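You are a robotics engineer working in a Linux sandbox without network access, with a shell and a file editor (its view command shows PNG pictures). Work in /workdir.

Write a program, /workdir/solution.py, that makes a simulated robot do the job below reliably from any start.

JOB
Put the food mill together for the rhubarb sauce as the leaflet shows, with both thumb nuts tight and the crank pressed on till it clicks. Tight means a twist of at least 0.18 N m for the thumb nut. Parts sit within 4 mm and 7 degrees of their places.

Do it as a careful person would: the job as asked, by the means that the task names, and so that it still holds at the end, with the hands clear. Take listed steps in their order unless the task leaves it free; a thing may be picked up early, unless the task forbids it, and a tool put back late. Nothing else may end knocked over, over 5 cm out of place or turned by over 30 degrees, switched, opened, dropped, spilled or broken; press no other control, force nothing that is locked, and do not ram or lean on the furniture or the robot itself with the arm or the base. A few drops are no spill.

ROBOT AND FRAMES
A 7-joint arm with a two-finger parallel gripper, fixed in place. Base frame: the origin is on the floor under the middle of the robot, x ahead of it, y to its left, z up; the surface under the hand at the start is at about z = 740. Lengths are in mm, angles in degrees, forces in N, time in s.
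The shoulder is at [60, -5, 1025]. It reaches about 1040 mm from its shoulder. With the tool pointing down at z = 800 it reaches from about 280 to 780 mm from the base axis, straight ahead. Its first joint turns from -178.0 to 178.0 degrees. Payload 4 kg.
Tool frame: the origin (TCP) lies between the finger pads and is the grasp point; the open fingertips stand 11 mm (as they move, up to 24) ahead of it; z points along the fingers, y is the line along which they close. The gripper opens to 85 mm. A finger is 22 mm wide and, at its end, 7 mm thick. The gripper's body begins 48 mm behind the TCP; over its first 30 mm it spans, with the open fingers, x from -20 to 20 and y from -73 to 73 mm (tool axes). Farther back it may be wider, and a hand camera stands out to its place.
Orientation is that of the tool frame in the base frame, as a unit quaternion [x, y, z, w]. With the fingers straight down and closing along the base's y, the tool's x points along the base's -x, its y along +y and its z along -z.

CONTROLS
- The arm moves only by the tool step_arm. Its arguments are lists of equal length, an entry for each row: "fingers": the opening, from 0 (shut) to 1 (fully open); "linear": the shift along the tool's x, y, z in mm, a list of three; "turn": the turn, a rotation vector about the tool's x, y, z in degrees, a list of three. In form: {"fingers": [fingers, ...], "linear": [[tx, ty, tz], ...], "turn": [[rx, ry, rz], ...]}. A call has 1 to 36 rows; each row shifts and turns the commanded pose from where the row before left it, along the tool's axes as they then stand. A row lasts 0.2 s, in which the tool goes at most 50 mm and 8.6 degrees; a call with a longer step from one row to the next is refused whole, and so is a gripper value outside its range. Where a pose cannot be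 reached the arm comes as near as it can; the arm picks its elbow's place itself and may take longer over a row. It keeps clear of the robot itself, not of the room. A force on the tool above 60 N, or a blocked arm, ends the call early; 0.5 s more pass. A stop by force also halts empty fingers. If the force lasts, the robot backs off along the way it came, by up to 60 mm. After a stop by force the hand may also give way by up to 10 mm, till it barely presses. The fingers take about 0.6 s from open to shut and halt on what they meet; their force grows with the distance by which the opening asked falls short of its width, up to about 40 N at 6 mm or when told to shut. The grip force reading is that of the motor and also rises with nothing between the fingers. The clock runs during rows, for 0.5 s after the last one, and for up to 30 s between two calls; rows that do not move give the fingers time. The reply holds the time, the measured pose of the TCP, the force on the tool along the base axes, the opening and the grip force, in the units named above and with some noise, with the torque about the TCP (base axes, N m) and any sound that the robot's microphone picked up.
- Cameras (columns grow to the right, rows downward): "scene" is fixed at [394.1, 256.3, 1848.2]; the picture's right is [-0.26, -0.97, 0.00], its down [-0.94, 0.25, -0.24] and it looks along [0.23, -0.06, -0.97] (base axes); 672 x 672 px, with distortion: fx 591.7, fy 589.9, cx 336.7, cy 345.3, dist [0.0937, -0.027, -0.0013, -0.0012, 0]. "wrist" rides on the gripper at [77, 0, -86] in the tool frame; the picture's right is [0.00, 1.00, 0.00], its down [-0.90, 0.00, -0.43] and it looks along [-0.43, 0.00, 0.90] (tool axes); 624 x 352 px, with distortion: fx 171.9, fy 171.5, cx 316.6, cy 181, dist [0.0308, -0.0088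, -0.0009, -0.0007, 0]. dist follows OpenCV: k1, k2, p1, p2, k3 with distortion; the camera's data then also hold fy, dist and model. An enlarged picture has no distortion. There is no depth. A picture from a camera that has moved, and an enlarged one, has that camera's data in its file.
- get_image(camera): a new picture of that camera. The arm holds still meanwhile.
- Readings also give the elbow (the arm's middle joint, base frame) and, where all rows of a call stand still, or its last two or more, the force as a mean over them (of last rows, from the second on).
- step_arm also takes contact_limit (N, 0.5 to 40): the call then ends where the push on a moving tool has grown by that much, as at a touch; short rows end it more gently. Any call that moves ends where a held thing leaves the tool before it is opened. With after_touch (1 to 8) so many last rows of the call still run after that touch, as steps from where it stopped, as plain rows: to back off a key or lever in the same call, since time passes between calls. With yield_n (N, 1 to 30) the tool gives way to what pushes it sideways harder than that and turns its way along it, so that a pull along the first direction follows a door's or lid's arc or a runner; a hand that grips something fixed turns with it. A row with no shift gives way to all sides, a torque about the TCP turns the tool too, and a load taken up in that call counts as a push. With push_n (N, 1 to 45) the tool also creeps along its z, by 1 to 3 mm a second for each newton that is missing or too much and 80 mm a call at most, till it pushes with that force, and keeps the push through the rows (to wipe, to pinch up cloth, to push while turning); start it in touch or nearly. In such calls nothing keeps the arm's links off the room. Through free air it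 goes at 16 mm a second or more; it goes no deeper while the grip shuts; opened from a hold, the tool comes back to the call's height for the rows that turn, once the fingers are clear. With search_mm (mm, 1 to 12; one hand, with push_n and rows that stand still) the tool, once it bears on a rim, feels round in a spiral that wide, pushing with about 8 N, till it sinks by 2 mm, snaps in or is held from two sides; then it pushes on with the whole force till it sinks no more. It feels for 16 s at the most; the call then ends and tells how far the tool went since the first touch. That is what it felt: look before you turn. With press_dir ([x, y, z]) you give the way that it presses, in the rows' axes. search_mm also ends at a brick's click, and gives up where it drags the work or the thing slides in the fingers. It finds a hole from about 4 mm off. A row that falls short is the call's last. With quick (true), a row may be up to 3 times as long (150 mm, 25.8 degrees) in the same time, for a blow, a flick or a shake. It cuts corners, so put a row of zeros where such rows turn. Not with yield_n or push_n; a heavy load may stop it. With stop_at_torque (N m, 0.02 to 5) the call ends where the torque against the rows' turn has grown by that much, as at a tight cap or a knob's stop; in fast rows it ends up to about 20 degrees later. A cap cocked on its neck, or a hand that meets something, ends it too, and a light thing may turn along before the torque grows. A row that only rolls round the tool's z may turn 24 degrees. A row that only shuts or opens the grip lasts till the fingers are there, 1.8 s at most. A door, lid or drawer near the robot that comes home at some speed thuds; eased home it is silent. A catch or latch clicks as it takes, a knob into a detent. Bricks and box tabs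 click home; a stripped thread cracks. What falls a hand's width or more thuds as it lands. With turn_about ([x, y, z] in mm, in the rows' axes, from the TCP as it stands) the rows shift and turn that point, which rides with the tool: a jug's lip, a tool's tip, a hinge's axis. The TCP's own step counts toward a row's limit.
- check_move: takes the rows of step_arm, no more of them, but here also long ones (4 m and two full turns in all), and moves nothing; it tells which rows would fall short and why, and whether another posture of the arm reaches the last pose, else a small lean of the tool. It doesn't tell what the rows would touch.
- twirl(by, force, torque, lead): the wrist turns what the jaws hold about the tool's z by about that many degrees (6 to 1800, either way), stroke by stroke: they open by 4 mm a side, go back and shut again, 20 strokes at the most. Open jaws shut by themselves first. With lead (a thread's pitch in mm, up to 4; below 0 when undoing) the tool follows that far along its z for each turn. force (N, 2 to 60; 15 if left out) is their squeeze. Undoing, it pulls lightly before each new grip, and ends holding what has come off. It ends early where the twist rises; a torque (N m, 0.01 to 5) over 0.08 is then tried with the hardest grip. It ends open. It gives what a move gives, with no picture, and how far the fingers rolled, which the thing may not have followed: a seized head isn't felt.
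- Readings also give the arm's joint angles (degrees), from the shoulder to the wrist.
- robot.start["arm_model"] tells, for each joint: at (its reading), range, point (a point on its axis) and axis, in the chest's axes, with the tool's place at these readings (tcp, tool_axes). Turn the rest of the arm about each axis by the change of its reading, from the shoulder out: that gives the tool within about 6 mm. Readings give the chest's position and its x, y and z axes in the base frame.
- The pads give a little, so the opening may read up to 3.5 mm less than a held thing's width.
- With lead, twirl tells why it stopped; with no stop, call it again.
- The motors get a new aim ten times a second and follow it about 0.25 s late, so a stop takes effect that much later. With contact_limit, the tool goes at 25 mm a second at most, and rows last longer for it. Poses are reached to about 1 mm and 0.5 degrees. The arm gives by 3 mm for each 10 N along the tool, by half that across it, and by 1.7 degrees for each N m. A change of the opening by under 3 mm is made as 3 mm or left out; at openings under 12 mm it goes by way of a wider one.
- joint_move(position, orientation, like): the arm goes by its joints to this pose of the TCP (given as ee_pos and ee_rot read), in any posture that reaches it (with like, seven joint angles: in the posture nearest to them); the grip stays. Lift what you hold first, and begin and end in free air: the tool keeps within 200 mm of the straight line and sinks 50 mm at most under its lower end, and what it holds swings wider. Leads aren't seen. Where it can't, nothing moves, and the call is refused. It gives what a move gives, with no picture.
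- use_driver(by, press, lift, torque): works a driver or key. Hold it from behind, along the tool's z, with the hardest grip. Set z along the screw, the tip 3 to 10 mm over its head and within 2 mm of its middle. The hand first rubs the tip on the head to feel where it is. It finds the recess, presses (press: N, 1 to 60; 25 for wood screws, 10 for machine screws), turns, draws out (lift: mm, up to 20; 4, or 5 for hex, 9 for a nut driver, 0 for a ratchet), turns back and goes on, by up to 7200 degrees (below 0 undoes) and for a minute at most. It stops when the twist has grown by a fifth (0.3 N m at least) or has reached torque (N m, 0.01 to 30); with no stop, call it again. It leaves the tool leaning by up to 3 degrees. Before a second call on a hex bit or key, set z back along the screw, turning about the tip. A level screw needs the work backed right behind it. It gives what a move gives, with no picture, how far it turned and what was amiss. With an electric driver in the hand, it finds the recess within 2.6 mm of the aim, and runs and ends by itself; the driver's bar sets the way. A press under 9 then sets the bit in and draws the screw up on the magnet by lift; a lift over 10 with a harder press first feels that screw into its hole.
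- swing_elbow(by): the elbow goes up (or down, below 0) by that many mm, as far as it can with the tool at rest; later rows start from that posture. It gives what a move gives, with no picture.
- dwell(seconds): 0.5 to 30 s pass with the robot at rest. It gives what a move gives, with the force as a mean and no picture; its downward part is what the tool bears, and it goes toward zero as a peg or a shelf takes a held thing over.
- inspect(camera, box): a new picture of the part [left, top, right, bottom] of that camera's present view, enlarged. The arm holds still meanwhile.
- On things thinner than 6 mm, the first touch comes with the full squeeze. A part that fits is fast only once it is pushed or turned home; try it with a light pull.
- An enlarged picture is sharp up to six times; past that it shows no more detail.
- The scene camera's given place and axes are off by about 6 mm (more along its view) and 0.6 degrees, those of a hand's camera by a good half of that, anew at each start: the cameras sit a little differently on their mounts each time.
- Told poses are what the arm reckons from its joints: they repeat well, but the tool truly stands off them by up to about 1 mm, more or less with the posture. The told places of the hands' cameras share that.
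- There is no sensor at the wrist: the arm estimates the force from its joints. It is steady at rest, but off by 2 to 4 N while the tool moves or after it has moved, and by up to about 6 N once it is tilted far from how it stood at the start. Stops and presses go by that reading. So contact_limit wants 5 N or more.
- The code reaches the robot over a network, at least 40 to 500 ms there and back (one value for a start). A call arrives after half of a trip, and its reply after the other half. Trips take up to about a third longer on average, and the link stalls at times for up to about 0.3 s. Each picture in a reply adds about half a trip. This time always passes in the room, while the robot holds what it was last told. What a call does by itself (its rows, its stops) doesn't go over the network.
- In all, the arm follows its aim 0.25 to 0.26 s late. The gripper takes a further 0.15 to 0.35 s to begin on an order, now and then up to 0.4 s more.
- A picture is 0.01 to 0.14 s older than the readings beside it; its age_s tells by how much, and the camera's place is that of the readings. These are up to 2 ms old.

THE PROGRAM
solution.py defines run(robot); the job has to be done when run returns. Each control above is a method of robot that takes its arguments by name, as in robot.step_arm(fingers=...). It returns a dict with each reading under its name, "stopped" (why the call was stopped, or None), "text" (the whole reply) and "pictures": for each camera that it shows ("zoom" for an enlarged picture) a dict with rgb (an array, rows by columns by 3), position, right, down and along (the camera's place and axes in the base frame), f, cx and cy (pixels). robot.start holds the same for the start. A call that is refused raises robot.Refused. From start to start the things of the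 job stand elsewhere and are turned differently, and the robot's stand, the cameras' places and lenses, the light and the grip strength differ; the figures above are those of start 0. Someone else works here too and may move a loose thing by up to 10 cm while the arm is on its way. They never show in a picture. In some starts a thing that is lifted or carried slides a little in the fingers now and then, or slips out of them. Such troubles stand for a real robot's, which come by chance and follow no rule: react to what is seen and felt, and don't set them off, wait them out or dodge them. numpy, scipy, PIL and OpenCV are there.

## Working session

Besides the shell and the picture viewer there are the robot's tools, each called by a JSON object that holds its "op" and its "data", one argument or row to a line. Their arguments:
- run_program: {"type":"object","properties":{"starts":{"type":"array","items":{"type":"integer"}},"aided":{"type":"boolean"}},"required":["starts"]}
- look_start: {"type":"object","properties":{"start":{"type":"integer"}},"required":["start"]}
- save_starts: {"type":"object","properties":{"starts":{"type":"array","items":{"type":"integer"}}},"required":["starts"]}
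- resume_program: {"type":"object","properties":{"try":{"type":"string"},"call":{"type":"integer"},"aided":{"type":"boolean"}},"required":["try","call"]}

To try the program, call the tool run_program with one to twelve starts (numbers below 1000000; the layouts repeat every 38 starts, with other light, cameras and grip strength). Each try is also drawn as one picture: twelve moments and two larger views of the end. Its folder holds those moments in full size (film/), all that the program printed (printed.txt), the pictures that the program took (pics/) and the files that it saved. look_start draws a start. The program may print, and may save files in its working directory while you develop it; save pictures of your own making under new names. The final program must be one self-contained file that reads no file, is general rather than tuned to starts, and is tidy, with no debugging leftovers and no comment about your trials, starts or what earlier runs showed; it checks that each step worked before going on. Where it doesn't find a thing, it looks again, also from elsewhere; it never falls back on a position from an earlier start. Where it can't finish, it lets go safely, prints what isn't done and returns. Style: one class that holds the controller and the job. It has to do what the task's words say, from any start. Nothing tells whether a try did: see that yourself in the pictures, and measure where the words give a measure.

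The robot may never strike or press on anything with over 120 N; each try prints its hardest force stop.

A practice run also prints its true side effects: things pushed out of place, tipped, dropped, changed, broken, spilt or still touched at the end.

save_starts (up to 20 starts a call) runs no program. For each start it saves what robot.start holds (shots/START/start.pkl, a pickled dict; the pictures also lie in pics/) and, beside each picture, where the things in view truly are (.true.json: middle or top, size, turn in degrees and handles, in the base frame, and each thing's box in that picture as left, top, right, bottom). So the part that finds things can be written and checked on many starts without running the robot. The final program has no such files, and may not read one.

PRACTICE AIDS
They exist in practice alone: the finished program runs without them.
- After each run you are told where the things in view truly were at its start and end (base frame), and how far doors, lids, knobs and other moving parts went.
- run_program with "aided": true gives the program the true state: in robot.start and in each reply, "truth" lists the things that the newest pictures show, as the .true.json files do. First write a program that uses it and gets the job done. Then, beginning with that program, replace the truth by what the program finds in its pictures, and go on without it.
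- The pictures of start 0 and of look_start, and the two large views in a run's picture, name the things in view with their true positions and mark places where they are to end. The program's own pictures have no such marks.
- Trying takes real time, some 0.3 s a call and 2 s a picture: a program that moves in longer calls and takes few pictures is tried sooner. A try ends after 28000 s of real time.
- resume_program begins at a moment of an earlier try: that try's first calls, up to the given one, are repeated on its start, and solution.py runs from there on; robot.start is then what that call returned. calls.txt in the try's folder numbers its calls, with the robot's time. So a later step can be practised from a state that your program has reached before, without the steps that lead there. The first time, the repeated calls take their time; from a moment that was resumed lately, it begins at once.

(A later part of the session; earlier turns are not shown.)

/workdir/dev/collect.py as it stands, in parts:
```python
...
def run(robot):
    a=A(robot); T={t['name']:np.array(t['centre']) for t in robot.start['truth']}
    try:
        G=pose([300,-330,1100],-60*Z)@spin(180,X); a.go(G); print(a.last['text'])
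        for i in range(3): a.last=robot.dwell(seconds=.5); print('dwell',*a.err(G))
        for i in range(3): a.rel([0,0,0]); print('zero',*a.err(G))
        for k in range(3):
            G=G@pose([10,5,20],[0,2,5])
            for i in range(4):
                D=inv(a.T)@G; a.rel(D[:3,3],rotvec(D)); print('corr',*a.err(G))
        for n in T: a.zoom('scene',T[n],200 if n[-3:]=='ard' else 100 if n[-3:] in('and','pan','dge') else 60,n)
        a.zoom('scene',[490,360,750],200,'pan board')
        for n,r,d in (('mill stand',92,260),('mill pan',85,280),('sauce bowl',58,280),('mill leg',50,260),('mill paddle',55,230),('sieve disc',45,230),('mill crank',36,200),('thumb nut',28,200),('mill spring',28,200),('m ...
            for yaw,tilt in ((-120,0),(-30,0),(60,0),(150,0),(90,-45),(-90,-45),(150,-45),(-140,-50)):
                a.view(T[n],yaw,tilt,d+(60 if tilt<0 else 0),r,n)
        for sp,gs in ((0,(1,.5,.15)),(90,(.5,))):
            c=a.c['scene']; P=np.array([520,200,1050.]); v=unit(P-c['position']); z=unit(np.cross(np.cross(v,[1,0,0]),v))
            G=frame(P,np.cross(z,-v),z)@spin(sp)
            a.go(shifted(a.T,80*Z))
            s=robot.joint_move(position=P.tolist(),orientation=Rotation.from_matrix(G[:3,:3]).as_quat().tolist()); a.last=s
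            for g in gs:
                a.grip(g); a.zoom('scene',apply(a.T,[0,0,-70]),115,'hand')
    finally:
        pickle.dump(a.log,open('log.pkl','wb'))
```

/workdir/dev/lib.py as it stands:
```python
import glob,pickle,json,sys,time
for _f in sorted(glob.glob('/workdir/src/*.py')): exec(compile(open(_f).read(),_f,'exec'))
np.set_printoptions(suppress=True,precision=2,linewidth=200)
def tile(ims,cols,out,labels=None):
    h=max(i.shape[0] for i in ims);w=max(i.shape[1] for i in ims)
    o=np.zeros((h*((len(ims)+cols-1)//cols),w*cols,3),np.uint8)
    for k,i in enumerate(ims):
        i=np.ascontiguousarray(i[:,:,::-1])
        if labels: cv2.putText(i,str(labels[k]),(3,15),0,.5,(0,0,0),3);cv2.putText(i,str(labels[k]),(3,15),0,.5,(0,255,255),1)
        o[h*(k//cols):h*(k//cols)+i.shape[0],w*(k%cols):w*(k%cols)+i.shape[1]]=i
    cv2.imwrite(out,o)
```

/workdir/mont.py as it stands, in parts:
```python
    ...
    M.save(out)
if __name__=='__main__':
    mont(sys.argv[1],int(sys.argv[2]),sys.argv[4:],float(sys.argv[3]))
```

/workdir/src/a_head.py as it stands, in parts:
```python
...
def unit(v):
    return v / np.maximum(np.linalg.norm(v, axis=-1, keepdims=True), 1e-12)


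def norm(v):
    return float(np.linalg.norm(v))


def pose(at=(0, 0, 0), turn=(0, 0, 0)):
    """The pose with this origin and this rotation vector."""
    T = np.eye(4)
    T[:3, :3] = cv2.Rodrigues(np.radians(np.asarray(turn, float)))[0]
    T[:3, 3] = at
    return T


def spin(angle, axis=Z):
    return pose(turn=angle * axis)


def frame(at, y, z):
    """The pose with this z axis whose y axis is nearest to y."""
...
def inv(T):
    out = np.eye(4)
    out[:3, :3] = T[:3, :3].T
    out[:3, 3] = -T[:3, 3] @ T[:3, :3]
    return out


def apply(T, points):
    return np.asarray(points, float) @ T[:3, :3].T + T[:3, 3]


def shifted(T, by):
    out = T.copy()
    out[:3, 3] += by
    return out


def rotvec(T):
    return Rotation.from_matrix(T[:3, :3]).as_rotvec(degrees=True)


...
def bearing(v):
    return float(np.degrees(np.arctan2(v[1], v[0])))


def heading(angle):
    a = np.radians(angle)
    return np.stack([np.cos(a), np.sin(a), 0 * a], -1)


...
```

View /workdir/pics/a.png

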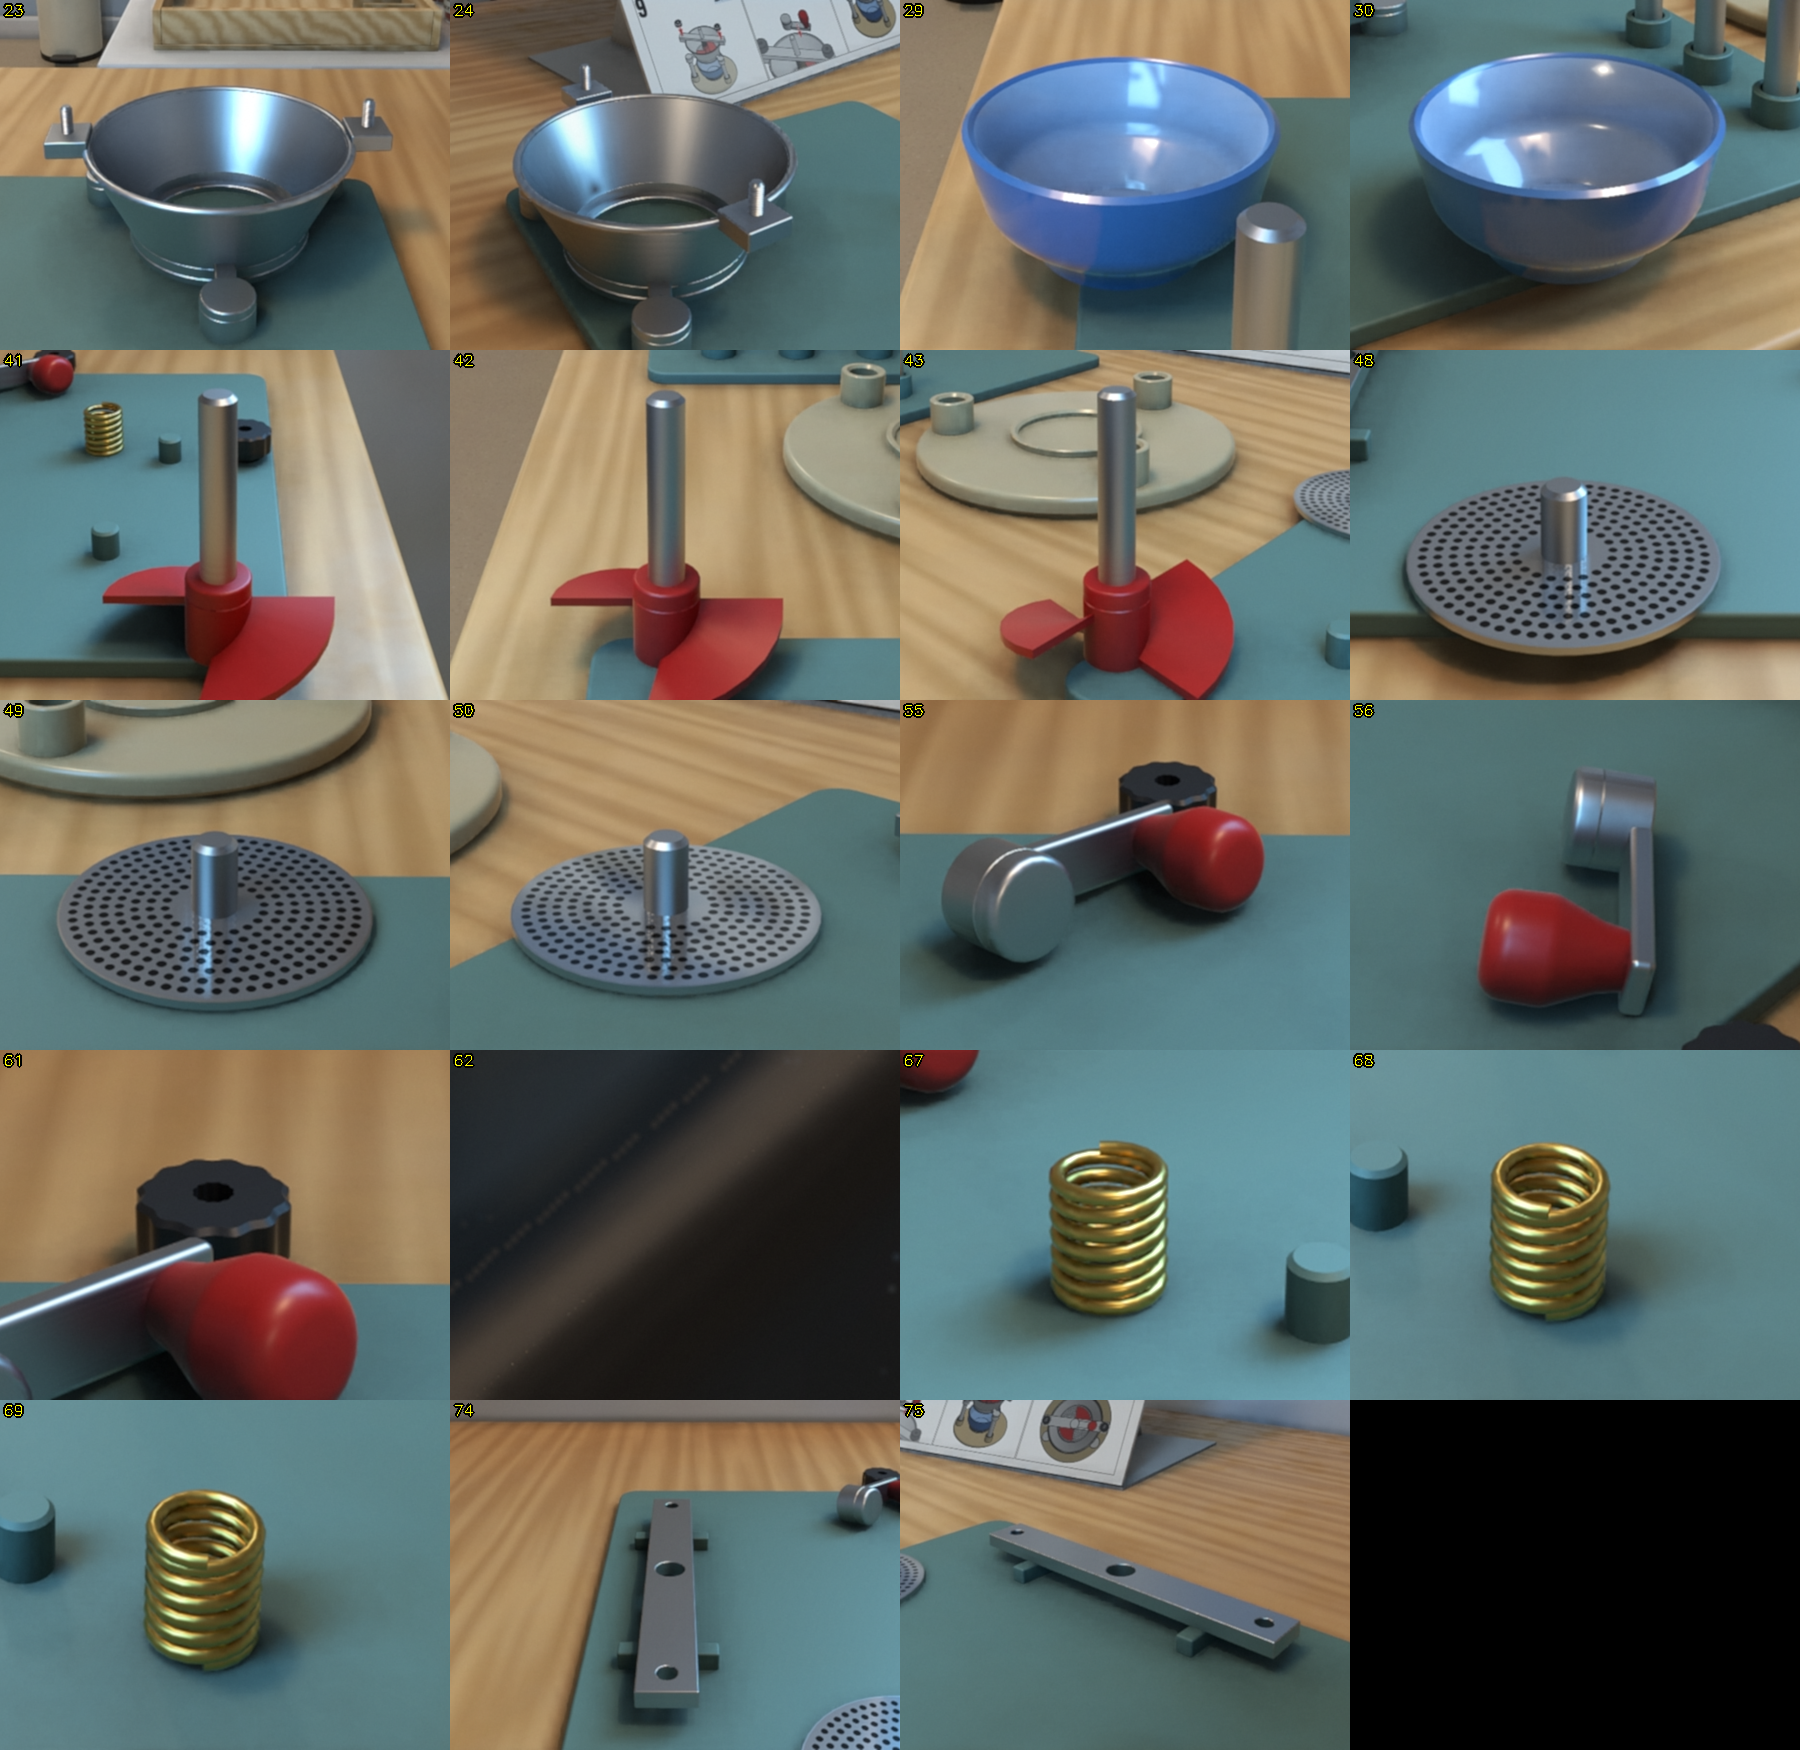

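```bash
cd /workdir; cat > src/b_shape.py <<'E'


# ---------------------------------------------------------------- solids

def solid(cones=(), boxes=(), edges=(), cloud=(), skin=()):
    """cones and boxes hide what is behind them; edges are points with their tangents; cloud
    samples the surface; skin is points of round walls (axis x, y, radius, z, slope) that outline it."""
    return Record(cones=np.reshape(cones, (-1, 6)), boxes=np.reshape(boxes, (-1, 3, 4)),
                  edges=np.reshape(edges, (-1, 6)), cloud=np.reshape(cloud, (-1, 3)),
                  skin=np.reshape(skin, (-1, 5)))


def union(*solids):
    return solid(**{key: np.concatenate([vars(s)[key] for s in solids]) for key in vars(solids[0])})


def spread(length, step):
    n = max(1, int(round(length / step)))
    return (np.arange(n) + 0.5) / n


def ring(r, z, at=(0, 0)):
    a = 360 * spread(2 * np.pi * r, 1.2 + r / 25)
    return solid(edges=np.c_[r * heading(a) + [*at, z], heading(a + 90)])


def line(p, q):
    p, q = np.array(p, float), np.array(q, float)
    s = spread(norm(q - p), 1.3 + norm(q - p) / 90)[:, None]
    return solid(edges=np.c_[p + s * (q - p), 0 * s + unit(q - p)])


def lathe(profile, rings=(), at=(0, 0), grain=3.5):
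    """A solid of revolution; its (radius, z) profile runs up the outside; rings are its sharp corners."""
    pieces = [ring(*profile[i], at) for i in rings]
    for (r0, z0), (r1, z1) in zip(profile, profile[1:]):
        length = np.hypot(r1 - r0, z1 - z0)
        pieces.append(solid(cones=[*at, r0, z0, r1, z1]))
        if z1 > z0:
            pieces.append(solid(skin=[[*at, r0 + s * (r1 - r0), z0 + s * (z1 - z0), (r1 - r0) / (z1 - z0)]
                                      for s in spread(length, 1.3 + length / 40)]))
        for s in np.linspace(0, 1, int(length / grain) + 1, endpoint=False):
            r = r0 + s * (r1 - r0)
            pieces.append(solid(cloud=r * heading(360 * spread(2 * np.pi * r, grain)) + [*at, z0 + s * (z1 - z0)]))
    return union(*pieces)


def block(low, high, T=np.eye(4), edges=True, grain=3.5):
    low, high = np.minimum(low, high), np.maximum(low, high)
    T, half = T @ pose((low + high) / 2), (high - low) / 2
    grid = np.stack(np.meshgrid(*[np.linspace(-1, 1, int(2 * h / grain) + 2) for h in half]), -1).reshape(-1, 3)
    pieces = [solid(boxes=inv(T)[:3] / half[:, None], cloud=apply(T, grid[np.abs(grid).max(1) == 1] * half))]
    for axis, a, b in itertools.product(range(3 if edges else 0), (-1, 1), (-1, 1)):
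        pieces.append(line(*apply(T, [np.roll([end, a, b], axis) * half for end in (-1, 1)])))
    return union(*pieces)


def hidden(shape, points, eye):
    """Which of the points the shape hides from the eye, all in the shape's frame."""
    ray, near = unit(eye - points), 0.9
    out = np.zeros(len(points), bool)
    with np.errstate(all="ignore"):
        if len(shape.cones):
            cx, cy, r0, z0, r1, z1 = shape.cones.T
            px, py, pz = points[:, :1] - cx, points[:, 1:2] - cy, points[:, 2:] - z0
            dx, dy, dz = ray[:, :1], ray[:, 1:2], ray[:, 2:]
            rise = np.where(z1 == z0, 0.01, z1 - z0)
            k = (r1 - r0) / rise
            r = r0 + k * pz
            a, b = dx * dx + dy * dy - (k * dz) ** 2, px * dx + py * dy - r * k * dz
            root = np.sqrt(b * b - a * (px * px + py * py - r * r))
            for t in ((root - b) / a, (-root - b) / a):
                out |= ((t > near) & (np.abs((pz + t * dz) / rise - 0.5) <= 0.5)).any(1)
        if len(shape.boxes):
            p = np.einsum("bij,nj->inb", shape.boxes[..., :3], points) + shape.boxes[..., 3].T[:, None]
            d = np.einsum("bij,nj->inb", shape.boxes[..., :3], ray)
            enter, leave = (-p / d - 1 / np.abs(d)).max(0), (-p / d + 1 / np.abs(d)).min(0)
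            out |= ((leave > enter + 0.3) & (leave > near)).any(1)
    return out


def contours(shape, T, eye, others=()):
    """Points and tangents of the edges and the outline that the eye sees, in the shape's frame."""
    e = apply(inv(T), eye)
    cx, cy, r, z, k = shape.skin.T
    cos = (r + k * (e[2] - z)) / np.maximum(np.hypot(e[0] - cx, e[1] - cy), 1e-6)
    found = [shape.edges]
    for side in (-1, 1):
        out = heading(np.degrees(np.arctan2(e[1] - cy, e[0] - cx) + side * np.arccos(np.clip(cos, -1, 1))))
        rim = np.c_[np.c_[cx, cy, z] + (r[:, None] + 0.03) * out, unit(k[:, None] * out + Z)]
        found.append(rim[np.abs(cos) < 0.97])
    found = np.concatenate(found)
    foreshortening = np.linalg.norm(np.cross(found[:, 3:], unit(e - found[:, :3])), axis=1)
    found = found[foreshortening > 0.9 * (np.arange(len(found)) * 0.618 % 1) + 0.05]
    found = found[~hidden(shape, found[:, :3], e)]
    for other, place in others:
        found = found[~hidden(other, apply(inv(place) @ T, found[:, :3]), apply(inv(place), eye))]
    return found[:, :3], found[:, 3:]
E
cat > src/d_vision.py <<'E'


# ---------------------------------------------------------------- fitting shapes to pictures

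def project(view, points):
    p = apply(inv(view.T), points)
    return view.f * p[..., :2] / np.maximum(p[..., 2:], 1.0) + view.centre


def rays(view, pixels):
    xy = (np.asarray(pixels, float) - view.centre) / view.f
    return unit(np.concatenate([xy, np.ones_like(xy[..., :1])], -1)) @ view.T[:3, :3].T


def on_level(view, pixels, z):
    ray = rays(view, pixels)
    return view.T[:3, 3] + ray * (z - view.T[2, 3]) / np.minimum(ray[..., 2:], -1e-3)


def in_picture(view, pixels, margin=3):
    return ((pixels >= margin) & (pixels < np.array(view.rgb.shape[1::-1]) - margin - 1)).all(-1)


def pixel_size(view, point):
    return max(apply(inv(view.T), point)[2], 20.0) / view.f


def sample(image, pixels):
    return cv2.remap(image, pixels.astype(np.float32), None, cv2.INTER_LINEAR)


def edge_field(rgb, tint=None, blur=0.8):
    """For each pixel the edge's strength times the cosine and the sine of twice its direction."""
    layers = tint(rgb) if tint else np.log(rgb.astype(np.float32) + 25)
    layers = cv2.GaussianBlur(layers, (0, 0), blur)
    gx, gy = (np.atleast_3d(cv2.Scharr(layers, -1, *d, scale=1 / 32)) for d in ((1, 0), (0, 1)))
    field = np.dstack([(gx * gx - gy * gy).sum(2), (2 * gx * gy).sum(2)])
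    return field / np.sqrt(np.linalg.norm(field, axis=2, keepdims=True) + 1e-12)


def edge_response(field, twice):
    """The strength of the edges that run in the direction whose double angle is given."""
    size = np.hypot(field[..., 0], field[..., 1]) + 1e-9
    agreement = np.maximum((field[..., 0] * np.cos(twice) + field[..., 1] * np.sin(twice)) / size, 0)
    return size * agreement ** 3


def outline_in(view, shape, T, others=()):
    """The shape's visible contour: its points, their pixels and the normals in the picture."""
    points, tangents = contours(shape, T, view.T[:3, 3], others)
    pixels = project(view, apply(T, points))
    along = unit(project(view, apply(T, points + 0.1 * tangents)) - pixels)
    return points, pixels, along[:, ::-1] * [1, -1]


def match_edges(view, kind, T, reach):
    """Pairs the contour with edges up to reach away: points, normals of the edges' planes of sight,
    and for each point how well an edge right at it bears it out."""
    points, pixels, normals = outline_in(view, kind.shape, T, view.others)
    keep = in_picture(view, pixels)
    points, pixels, normals = points[keep], pixels[keep], normals[keep]
    if len(points) < 6:
        return np.zeros((0, 3)), np.zeros((0, 3)), np.zeros(0), np.zeros(0)
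    if kind.tint not in view.fields:
        view.fields[kind.tint] = edge_field(view.rgb, kind.tint)
    span = max(reach / pixel_size(view, apply(T, points.mean(0))), 1.6)
    step = 0.5 if span < 6 else 1.0
    offsets = np.arange(-np.ceil(span + 1), np.ceil(span + 1) + 0.01, step)
    along = normals[:, ::-1] * [1, -1]
    across = pixels[:, None] + offsets[:, None] * normals[:, None]
    field = sum(sample(view.fields[kind.tint], across + s * along[:, None]) for s in (-1.5, 0, 1.5)) / 3
    strength = edge_response(field, 2 * np.arctan2(normals[:, 1:], normals[:, :1]))
    left, middle, right = strength[:, :-2], strength[:, 1:-1], strength[:, 2:]
    peak = (middle >= left) & (middle > right)
    merit = peak * middle / (middle + 0.08) * np.exp(-1.5 * (offsets[1:-1] / span) ** 2)
    best = np.arange(len(points)), merit.argmax(1)
    bend = np.minimum(left[best] - 2 * middle[best] + right[best], -1e-6)
    offset = offsets[1:-1][best[1]] + step * np.clip((left[best] - right[best]) / (2 * bend), -0.5, 0.5)
    weight = peak[best] * middle[best] ** 2 / (middle[best] ** 2 + 0.022 ** 2)
    hit = pixels + offset[:, None] * normals
    planes = unit(np.cross(rays(view, hit), rays(view, hit + along)))
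    return points, planes, weight, weight * np.exp(-(offset / span) ** 4)


def fit(kind, T, views, slack=(20,) * 6, reaches=(3, 2, 1.2, 0.8), prior=None, axes=None):
    """Moves the pose T till the shape's contour lies on the views' edges.  slack tells how far it
    may stray from prior, along and about the frame axes.  Gives the pose and the share that fits."""
    prior = T if prior is None else prior
    axes = pose(apply(prior, kind.middle)) if axes is None else axes
    stiffness = 1 / np.square(np.r_[slack, np.repeat([v.doubt for v in views], 3)])
    state = np.zeros(len(stiffness))
    D = inv(axes) @ T @ inv(prior) @ axes
    state[:6] = np.r_[D[:3, 3], rotvec(D)]
    shifts = state[6:].reshape(-1, 3)
    for reach in reaches:
        pairs = [match_edges(v, kind, shifted(T, s), reach) for v, s in zip(views, shifts)]
        for width in (reach, 0.6 * reach, 0.4 * reach, 0.4 * reach):
            A, b = np.diag(stiffness), -stiffness * state
            for i, (points, planes, weight, _) in enumerate(pairs):
                points = apply(T, points)
                error = ((points + shifts[i] - views[i].T[:3, 3]) * planes).sum(1)
                J = np.zeros((len(points), len(state)))
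                J[:, :3] = planes @ axes[:3, :3]
                J[:, 3:6] = np.radians(np.cross(points - apply(axes, state[:3]), planes) @ axes[:3, :3])
                J[:, 6 + 3 * i:9 + 3 * i] = planes
                w = weight / (1 + (error / width) ** 2) ** 2 / 0.4 ** 2
                A += J.T @ (J * w[:, None])
                b -= J.T @ (w * error)
            state += np.linalg.solve(A, b)
            T = axes @ pose(state[:3], state[3:6]) @ inv(axes) @ prior
    support = np.concatenate([match_edges(v, kind, shifted(T, s), kind.blur)[3] for v, s in zip(views, shifts)])
    return T, float(support.sum() / max(len(support), 25))


def calibrate(kind, T, views):
    """From several views of a thing that lies flat: its pose and a correction for each camera's mount."""
    mounts = {"wrist": np.zeros(6), "scene": np.zeros(6)}
    shifts = np.zeros((len(views), 3))
    slack = np.r_[[50] * 3, [5] * 3, [4] * 3, [0.4] * 3, [8] * 3, [0.6] * 3, [0.3] * shifts.size]
    placed = [fit(kind, T, [v], (20, 20, 3, 0.3, 0.3, 3), (8, 6, 4, 2, 1.2, 0.8)) for v in views]
    pairs = [match_edges(v, kind, P, 0.8) for v, (P, _) in zip(views, placed)]
    for width in (50, 10, 2, 0.6, 0.4, 0.4):
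        A = np.diag(1 / slack ** 2)
        b = -np.r_[np.zeros(6), mounts["wrist"], mounts["scene"], shifts.ravel()] / slack ** 2
        for i, (view, (points, planes, weight, _)) in enumerate(zip(views, pairs)):
            eye = view.T @ pose(mounts[view.camera][:3], mounts[view.camera][3:])
            points, planes = apply(T, points), planes @ view.T[:3, :3] @ eye[:3, :3].T
            error = ((points + shifts[i] - eye[:3, 3]) * planes).sum(1)
            J, k = np.zeros((len(points), len(slack))), 6 if view.camera == "wrist" else 12
            J[:, :3] = J[:, 18 + 3 * i:21 + 3 * i] = planes
            J[:, 3:6] = np.radians(np.cross(points - T[:3, 3], planes) @ T[:3, :3])
            J[:, k:k + 3] = -planes @ eye[:3, :3]
            J[:, k + 3:k + 6] = -np.radians(np.cross(points - eye[:3, 3], planes) @ eye[:3, :3])
            w = (placed[i][1] > 0.5) * weight / (1 + (error / width) ** 2) ** 2 / 0.4 ** 2
            A += J.T @ (J * w[:, None])
            b -= J.T @ (w * error)
        step = np.linalg.solve(A, b)
        T = shifted(T, step[:3]) @ pose(turn=step[3:6])
        mounts["wrist"] += step[6:12]
        mounts["scene"] += step[12:18]
        shifts += step[18:].reshape(-1, 3)
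    return T, {name: pose(m[:3], m[3:]) for name, m in mounts.items()}, [share for _, share in placed], shifts
E
cat >> dev/lib.py <<'E'
def mkview(pic,cam,mounts=None):
    T=pose(pic['position']); T[:3,:3]=np.c_[pic['right'],pic['down'],pic['along']]
    T=frame(T[:3,3],T[:3,1],T[:3,2])
    if mounts: T=T@mounts[cam]
    return Record(rgb=pic['rgb'],T=T,f=pic['f'],centre=np.array([pic['cx'],pic['cy']]),fields={},others=[],camera=cam,doubt=.3 if cam=='wrist' else 2)
def overlay(v,shape,T,sc=1,crop=None,others=None):
    im=cv2.resize(v.rgb,None,fx=sc,fy=sc,interpolation=cv2.INTER_CUBIC)
    _,px,_=outline_in(v,shape,T,v.others if others is None else others); px=(px+.5)*sc-.5
    for u in np.round(px).astype(int):
        if 0<=u[0]<im.shape[1]-1 and 0<=u[1]<im.shape[0]-1:
            im[u[1],u[0]]=(0,255,0)
            if sc>1.2: cv2.circle(im,(int(u[0]),int(u[1])),1,(0,255,0),-1)
    if crop and len(px):
        lo=np.maximum(px.min(0)-crop,0).astype(int);hi=np.maximum((px.max(0)+crop).astype(int),lo+5); im=im[lo[1]:hi[1],lo[0]:hi[0]]
    return im
E
cat > dev/dims.py <<'E'
exec(open('/workdir/dev/lib.py').read())
L=pickle.load(open('/workdir/runs/005_start18/log.pkl','rb'))+[l|dict(T=None) for l in pickle.load(open('/workdir/runs/004_start18/log.pkl','rb'))]
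def stand(R=86,h=8,ro=35,ri=32,rh=12,S=72,so=12,si=7.5,sc=9,sh=30,sd=28.5,a0=0):
    return union(lathe([(R,0),(R,h-1),(R-1,h),(ro,h),(ro,rh),(ri,rh),(ri,h),(0,h)],(0,1,4,5)),
      *[lathe([(so,h),(so,sh),(sc,sh),(si,sd),(si,h)],(1,2,3),S*heading(a+a0)[:2]) for a in (90,210,330)])
def kind(s): return Record(shape=s,tint=None,middle=s.cloud.mean(0),blur=.7)
def energy(s,Ts,V):
    e=0;n=0
    for v,T in zip(V,Ts):
        _,px,nr=outline_in(v,s,T); k=in_picture(v,px)
        if None not in v.fields: v.fields[None]=edge_field(v.rgb)
        if k.sum()==0: continue
        r=edge_response(sample(v.fields[None],px[k][None])[0],2*np.arctan2(nr[k,1],nr[k,0])); e+=(r/(r+.1)).sum(); n+=k.sum()
    return e/n
import inspect as I
def tune(fn,T,V,fix=(),rng=(2.5,1,.5),slack=(20,20,1,1,1,10)):
    P={k:p.default for k,p in I.signature(fn).parameters.items()}
    for R in rng:
        K=kind(fn(**P)); T,sc=fit(K,T,V,slack,(4,3,2,1.2,.8))
        Ts=[fit(K,T,[v],(.2,.2,.2,.01,.01,.01),(1,.8))[0] for v in V]
        for k in P:
            if k in fix: continue
            xs=P[k]+np.linspace(-R,R,11); es=[energy(fn(**(P|{k:x})),Ts,V) for x in xs]; P[k]=round(float(xs[np.argmax(es)]),2)
    K=kind(fn(**P)); T,sc=fit(K,T,V,slack,(1.2,.8))
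    print(fn.__name__,P,'\n  ',T[:3,3],rotvec(T),round(sc,2)); return K,T
def views(tag,m=None): return [mkview(l['pic'],l['cam'],m) for l in L if l['tag']==tag and (l['T'] is not None or l['cam']=='wrist')]
if __name__=='__main__':
    V=views('mill stand'); T=pose([512,110,740],[0,0,-88]); K=kind(stand())
    for it in range(2):
        T,m,sc,sh=calibrate(K,T,V); print(T[:3,3],rotvec(T),np.array(sc),[(k,x[:3,3],rotvec(x)) for k,x in m.items()],np.abs(sh).max(1))
        W=views('mill stand',m); K,T=tune(stand,T,W[:9],fix=('sh','a0'))
    pickle.dump(m,open('/workdir/dev/m18.pkl','wb'))
    tile([overlay(W[i],K.shape,T,s,10) for i,s in ((0,1.3),(5,2.2))],2,'/workdir/pics/a.png')
E
time python3 dev/dims.py
```

```text
[512.32 109.26 740.86] [ -0.32   0.15 -87.75] [0.6  0.5  0.56 0.55 0.55 0.49 0.66 0.65 0.55 0.56 0.58 0.56 0.55 0.56 0.58] [('wrist', array([-2.73,  1.29, -8.14]), array([-0.29,  0.24, -0.17])), ('scene', array([ 7.43, 12.17, -0.17]), array([ 0.9 , -0.7 , -0.17]))] [0.02 1.2  1.4  0.34 0.48 0.   1.19 1.77 0.82 1.41 0.45 0.5  1.17 1.16 0.72]
stand {'R': 86.2, 'h': 9.9, 'ro': 35.5, 'ri': 31.8, 'rh': 12.0, 'S': 70.9, 'so': 10.5, 'si': 7.4, 'sc': 10.2, 'sh': 30, 'sd': 26.2, 'a0': 0} 
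   [512.25 108.99 741.16] [ -1.06   0.39 -87.61] 0.61
[512.24 109.04 738.84] [ -1.25   0.3  -87.47] [0.72 0.65 0.61 0.64 0.6  0.57 0.63 0.64 0.66 0.61 0.63 0.61 0.59 0.64 0.6 ] [('wrist', array([-2.87,  2.64, -6.31]), array([ 0.2 ,  0.36, -0.42])), ('scene', array([-0.34,  2.16, -1.13]), array([ 0.32, -0.28, -0.26]))] [0.   0.22 0.79 0.41 0.45 0.63 0.6  0.43 0.18 0.36 0.23 0.69 0.17 0.17 0.34]
stand {'R': 86.3, 'h': 9.7, 'ro': 35.5, 'ri': 31.7, 'rh': 12.5, 'S': 70.8, 'so': 10.0, 'si': 10.2, 'sc': 10.0, 'sh': 30, 'sd': 29.5, 'a0': 0} 
   [512.37 109.23 738.66] [ -1.43   0.5  -87.32] 0.67
real	0m16.489s
user	0m16.578s
sys	0m0.270s
```

View /workdir/pics/a.png

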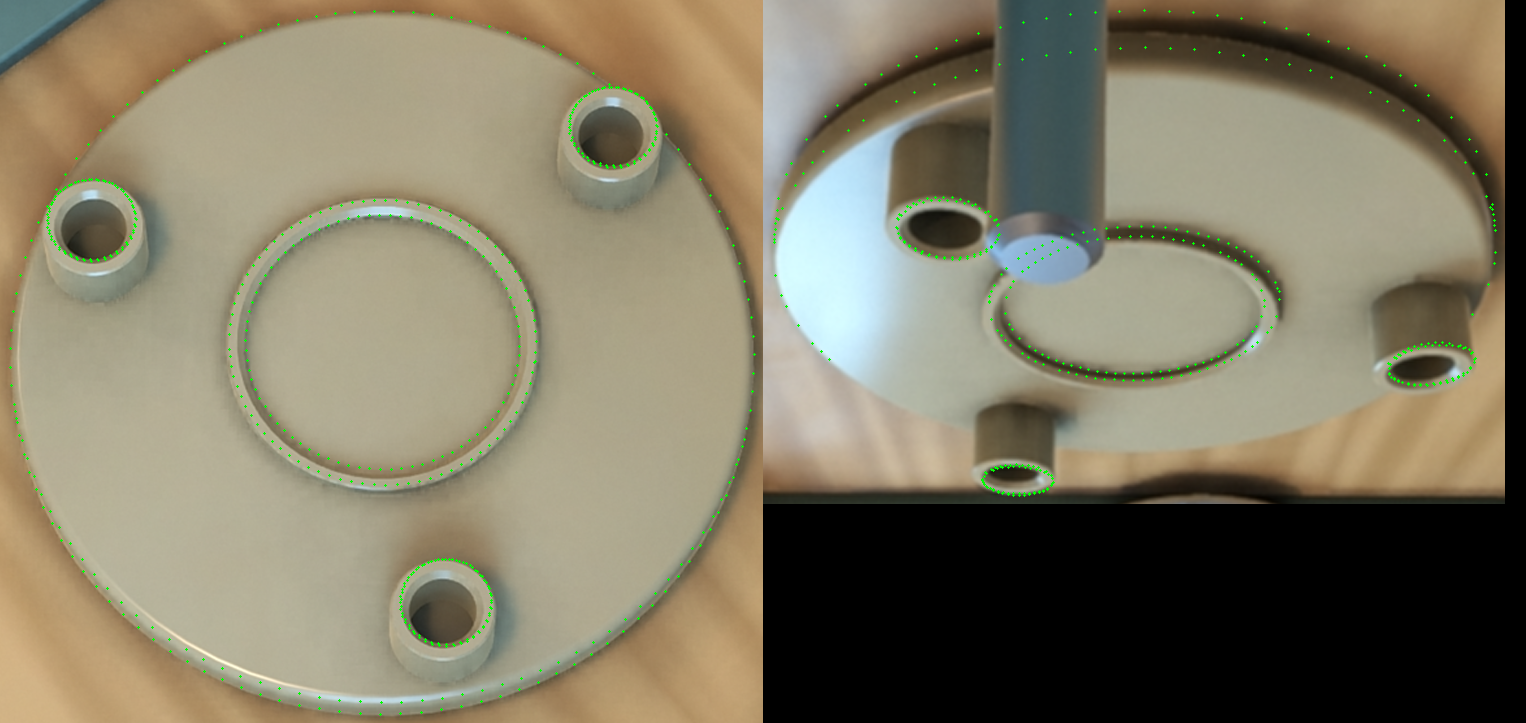

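```bash
cd /workdir; cat > dev/dots.py <<'E'
__name__='x'
exec(open('/workdir/dev/dims.py').read())
from scipy.optimize import least_squares
from scipy.spatial import cKDTree
V=views('sieve disc')
def dots(v):
    g=np.log(v.rgb.astype('f4').mean(2)+15); s=1/pixel_size(v,[538,-58,751])
    bg=cv2.morphologyEx(g,cv2.MORPH_CLOSE,np.ones((int(3.4*s)|1,)*2)); d=bg-g
    n,lab,st,c=cv2.connectedComponentsWithStats((d>.55).astype('u1'))
    A=np.pi*1.2**2*s*s*abs(unit(v.T[:3,3]-[538,-58,751])[2])
    c=c[(st[:,4]>.55*A)&(st[:,4]<1.5*A)]; P=on_level(v,c,751); k=np.linalg.norm(P[:,:2]-np.median(P[:,:2],0),axis=1)<44
    return c[k],P[k,:2]
D=[dots(v) for v in V]; print([len(d[0]) for d in D])
P=D[0][1]; hull=P[cv2.convexHull(P.astype('f4'),returnPoints=False)[:,0]]
c=least_squares(lambda x:np.linalg.norm(hull-x[:2],axis=1)-x[2],[*P.mean(0),37],loss='cauchy',f_scale=.2).x; print(c)
r=np.linalg.norm(P-c[:2],axis=1); a=np.arctan2(*(P-c[:2]).T[::-1])
o=np.sort(r); cuts=[0,*o[1:][np.diff(o)>1],99]
for lo,hi in zip(cuts,cuts[1:]):
    k=(r>=lo)&(r<hi); n=max(range(12,70),key=lambda n:abs(np.exp(1j*n*a[k]).mean())); print(k.sum(),r[k].mean().round(2),n,np.degrees(np.angle(np.exp(1j*n*(a[k]-np.radians(5))).mean())/n).round(1))
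E
python3 dev/dots.py
```

```text
[271, 271, 238, 263, 271, 178, 183, 105, 273, 251, 249]
[538.72 -65.83  36.95]
20 12.98 20 -0.5
26 17.0 26 -0.5
32 20.98 32 -0.5
39 24.97 39 -0.5
45 28.96 45 -0.5
51 32.95 51 -0.5
58 36.95 58 -0.5
```

```bash
cd /workdir; cat >> dev/dots.py <<'E'
M=np.concatenate([r*heading(np.arange(int(np.pi*r/2))*360/int(np.pi*r/2))+3*Z for r in range(13,38,4)])
pairs=[]
for v,(px,P) in zip(V,D):
    best=None;tr=cKDTree(P); Q=apply(spin(4.7),M)[:,:2]
    for dx,dy in itertools.product(np.arange(-14,14,.7),repeat=2):
        d,j=tr.query(Q+[538+dx,-58+dy]); s=np.exp(-d*d).sum()
        if best is None or s>best[0]: best=(s,d,j)
    s,d,j=best;k=d<1.2
    for it in range(3):
        H=cv2.findHomography(Q[k],P[j[k]])[0]; d,j=tr.query(cv2.perspectiveTransform(Q[None],H)[0]); k=d<.4
    pairs.append((M[k],px[j[k]])); print(k.sum(),d[k].mean().round(3),end='; ')
n=len(V)
def res(x):
    T=pose(x[:3],x[3:6]);o=[]
    for i,(v,(m,px)) in enumerate(zip(V,pairs)):
        c=x[6:12] if v.camera=='wrist' else x[12:18]
        w=Record(T=v.T@pose(c[:3],c[3:]),f=v.f,centre=v.centre)
        o.append(((project(w,apply(T,m)+x[18+3*i:21+3*i])-px)/.5).ravel())
    return np.r_[np.concatenate(o),x[18:]/.3,x[12:15]/8,x[15:18]/.6]
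x=least_squares(res,np.r_[538,-58,748,0,0,5,np.zeros(12+3*n)]).x
print('\n',x[:18].reshape(3,6),'\n',x[18:].reshape(-1,3).T,res(x).std())
pickle.dump(dict(wrist=pose(x[6:9],x[9:12]),scene=pose(x[12:15],x[15:18])),open('/workdir/dev/m18.pkl','wb'))
Ms=[inv(l['T'])@mkview(l['pic'],'wrist').T for l in L if l['cam']=='wrist' and l['T'] is not None]
a=np.array([np.r_[m[:3,3],rotvec(m)] for m in Ms]);print(np.median(a,0),a.std(0))
E
python3 dev/dots.py | tail -9
```

```text
58 36.95 58 -0.5
271 0.037; 271 0.042; 235 0.048; 260 0.043; 271 0.042; 178 0.051; 183 0.053; 105 0.068; 271 0.043; 249 0.043; 247 0.044; 
 [[537.65 -58.53 747.98   0.02   0.05   4.61]
 [ -3.08   2.21  -5.4    0.02   0.32  -0.11]
 [ -0.17  -3.77  -0.46   0.05  -0.31  -0.04]] 
 [[-0.   -0.2   0.08 -0.08  0.03  0.01 -0.07  0.24  0.15 -0.06 -0.09]
 [-0.    0.07  0.13 -0.03  0.28 -0.05 -0.02 -0.26  0.01 -0.02 -0.1 ]
 [-0.    0.1   0.04  0.16 -0.05  0.08  0.09 -0.24 -0.11 -0.02 -0.05]] 0.28848228512836555
[ 77.78  -0.37 -85.18 -20.   -19.96  88.37] [0.16 0.17 0.15 0.08 0.08 0.06]
```

```bash
cd /workdir; cat > dev/rz.py <<'E'
__name__='x'
exec(open('/workdir/dev/dims.py').read())
m=pickle.load(open('/workdir/dev/m18.pkl','rb'))
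from scipy.ndimage import maximum_filter
from scipy.optimize import minimize
def E(V,c,rs,zs):
    a=np.arange(0,360,6.); r,z=[g.reshape(-1,1,1) for g in np.meshgrid(rs,zs)]; P=r*heading(a)+z*Z+c; e=0
    for v in V:
        if None not in v.fields: v.fields[None]=edge_field(v.rgb)
        px=project(v,P); t=project(v,P+.1*heading(a+90))-px
        s=edge_response(sample(v.fields[None],px),2*np.arctan2(t[...,1],t[...,0])+np.pi); e=e+(s/(s+.06)).mean(1)
    return (e/len(V)).reshape(len(zs),len(rs))
def peaks(name,V,c,rr,zz,n=6):
    rs,zs=np.arange(*rr,.2),np.arange(*zz,.2); e=E(V,c,rs,zs); i,j=np.nonzero(e==maximum_filter(e,7)); o=np.argsort(-e[i,j])[:n]
    print('  ',name,' '.join(f'({rs[j[k]]:.1f},{zs[i[k]]:.1f}):{e[i[k],j[k]]:.2f}' for k in o))
def centre(V,c,r,z):
    best=max(((E(V,np.array(c)+[dx,dy,0],r+np.arange(-1.5,1.6,.5),z+np.arange(-2,2.1,.5)).max(),dx,dy) for dx in (-1,-.5,0,.5,1) for dy in (-1,-.5,0,.5,1)))
    c=np.array(c)+[best[1],best[2],0]; e=E(V,c,r+np.arange(-1.5,1.6,.5),z+np.arange(-2,2.1,.5)); i,j=np.unravel_index(e.argmax(),e.shape)
    x0=np.array([0,0,r-1.5+.5*j,z-2+.5*i])
    x=minimize(lambda x:-E(V,c+[x[0],x[1],0],[x[2]],[x[3]])[0,0],x0,method='Nelder-Mead',options=dict(initial_simplex=np.r_[[x0],x0+.3*np.eye(4)],xatol=.02)).x
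    c=c+[x[0],x[1],0]; print('centre',c,x[2:]); return c
if 1:
    V=views('mill stand',m)[1:8]; S=[centre(V,np.array([512,109.5,740])+71*heading(a-88),7.5,28.5) for a in (90,210,330)]; c=np.mean(S,0); print(c,[(norm(s-c),bearing(s-c)) for s in S])
    peaks('sock',V,S[0],(6,13),(24,33));peaks('ring',V,c,(29,38),(5,16));peaks('rim',V,c,(82,89),(-2,12))
    V=views('sauce bowl',m)[1:7]; c=centre(V,[368,380,748],51,45); peaks('bowl',V,c,(45,55),(40,49));peaks('bowl',V,c,(20,36),(-1,10));peaks('bowl',V,c,(36,50),(8,28))
    V=views('mill pan',m)[1:7]; c=centre(V,np.array([578,431,748])-10*heading(-176+90),62,57); peaks('pan',V,c,(57,67),(52,63));peaks('pan',V,c,(32,50),(-1,24),10)
    S=[centre(V,c+71*heading(a-176),11,17) for a in (90,210,330)];print([(norm(s-c),bearing(s-c)) for s in S]);peaks('foot',V,S[0],(8,14),(-1,22))
    S=[centre(V,c+74*heading(a-176),2.5,71) for a in (0,180)];print([(norm(s-c),bearing(s-c)) for s in S]);peaks('stud',V,S[0],(1,5),(54,75))
    V=views('mill leg',m)[1:7]; c=centre(V,[500,259,748],6,84); peaks('leg',V,c,(4,9),(80,88));peaks('holder',V,c,(6,14),(8,18))
    V=views('sieve disc',m)[1:8]; c=centre(V,[537.6,-58.5,748],41,3); peaks('disc',V,c,(39,43),(-1,5),3);peaks('pin',V,c,(3,8),(19,26),3)
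    V=views('mill paddle',m)[1:8]; c=centre(V,[370,-42,748],5,90); peaks('shaft',V,c,(3,8),(86,94),3);peaks('hub',V,c,(5,13),(15,32))
    V=views('thumb nut',m)[1:6]; c=centre(V,[475,-320,740],3,15); peaks('nut',V,c,(2,15),(-1,18),8)
    V=views('mill spring',m)[1:8]; c=centre(V,[428,-196,748],8,21); peaks('spring',V,c,(5,11),(-1,24),8)
    V=views('mill bridge',m)[1:7]; S=[centre(V,[620,-170+y,756],r,7) for y,r in ((-74,4),(0,7),(74,4))]
E
time python3 dev/rz.py
```

```text
centre [581.68 111.47 740.  ] [ 7.18 28.25]
centre [474.39 168.01 740.  ] [ 7.24 28.44]
centre [479.05  46.77 740.  ] [ 7.09 28.39]
[511.71 108.75 740.  ] [(70.02145611727569, 2.228049124537922), (70.02620034317769, 122.19886501664799), (70.05471482499391, -117.78318309883115)]
   sock (7.2,28.2):0.84 (11.8,28.8):0.56
   ring (32.6,13.2):0.63 (35.6,14.4):0.59 (35.6,11.6):0.58 (29.6,15.6):0.46 (37.8,15.8):0.32
   rim (85.4,10.4):0.53 (87.0,5.2):0.42 (88.0,3.2):0.36 (88.8,8.8):0.25
centre [368.6  379.35 748.  ] [51.97 44.79]
   bowl (52.0,44.8):0.70 (48.0,45.0):0.67 (50.0,46.2):0.64 (50.4,44.0):0.53 (45.0,40.2):0.17 (45.2,43.0):0.16
   bowl (25.0,4.6):0.33 (20.4,1.2):0.10 (35.8,9.0):0.09 (34.2,8.0):0.09 (35.2,4.8):0.07 (21.6,9.4):0.06
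   bowl (49.8,22.4):0.24 (49.8,15.0):0.24 (49.8,19.4):0.24 (46.0,19.0):0.23 (47.8,20.4):0.23 (48.0,22.0):0.22
centre [577.1  439.97 748.  ] [64.56 53.57]
   pan (64.6,53.6):0.70
   pan (37.4,2.8):0.54 (37.2,-0.4):0.50 (41.8,-0.0):0.50 (42.0,6.2):0.45 (41.2,5.0):0.45 (41.0,10.2):0.45 (42.0,8.0):0.44 (37.0,12.8):0.43 (37.8,19.4):0.38 (35.2,12.8):0.36
centre [582.02 368.88 748.  ] [11.87 14.99]
centre [637.04 477.4  748.  ] [11.18 16.56]
centre [514.83 469.92 748.  ] [11.83 15.16]
[(71.25834149720505, -86.04250792852775), (70.67070467609811, 31.987298655616247), (69.10106258462487, 154.30933328658654)]
   foot (11.8,15.0):0.33 (12.2,11.4):0.26 (11.2,19.8):0.23 (12.2,0.4):0.13 (8.0,11.0):0.13 (13.8,2.6):0.13
centre [503.77 434.11 748.  ] [ 1.79 71.89]
centre [651.76 443.37 748.  ] [ 1.8  71.81]
[(73.56645316387242, -175.43304071323044), (74.73663768344925, 2.6073399278160383)]
   stud (1.8,72.0):0.55 (3.0,58.0):0.35 (3.0,62.4):0.26 (3.4,65.2):0.24 (2.8,55.2):0.23 (2.0,65.2):0.23
centre [500.14 257.88 748.  ] [ 5.12 84.7 ]
   leg (5.2,84.8):0.53 (7.0,82.8):0.49 (6.6,80.4):0.40 (4.6,81.4):0.32
   holder (8.4,13.6):0.47 (7.8,10.0):0.36 (11.6,13.0):0.36 (12.0,16.4):0.25 (13.8,14.8):0.17 (13.4,11.2):0.16
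centre [537.6 -58.5 748. ] [41.04  2.77]
   disc (41.0,2.8):0.66 (39.8,-0.4):0.33 (39.0,1.2):0.28
   pin (6.0,21.2):0.52 (4.4,22.8):0.52 (4.8,20.4):0.32
centre [369.9  -42.26 748.  ] [ 4.55 90.84]
   shaft (4.6,90.8):0.55 (6.2,89.2):0.51 (4.6,88.6):0.44
   hub (10.8,27.2):0.51 (11.0,22.2):0.35 (11.2,21.2):0.34 (6.0,27.8):0.32 (11.2,17.0):0.26 (11.2,18.4):0.26
centre [ 474.22 -320.44  740.  ] [ 3.31 14.95]
   nut (3.4,15.0):0.69 (11.8,15.0):0.46 (12.0,14.2):0.45 (12.6,11.8):0.42 (2.4,17.8):0.33 (2.0,8.0):0.32 (2.6,3.6):0.26 (2.0,6.0):0.26
centre [ 426.92 -196.45  748.  ] [ 8.56 20.79]
   spring (8.6,20.8):0.71 (7.8,21.2):0.68 (7.8,19.8):0.67 (8.4,17.8):0.58 (7.8,17.0):0.57 (7.8,13.2):0.49 (9.0,12.4):0.46 (7.8,10.2):0.41
centre [ 619.06 -244.72  756.  ] [3.49 6.31]
centre [ 619.19 -170.67  756.  ] [6.68 6.28]
centre [619.36 -96.73 756.  ] [3.58 6.31]
real	0m11.576s
user	0m10.984s
sys	0m0.904s
```

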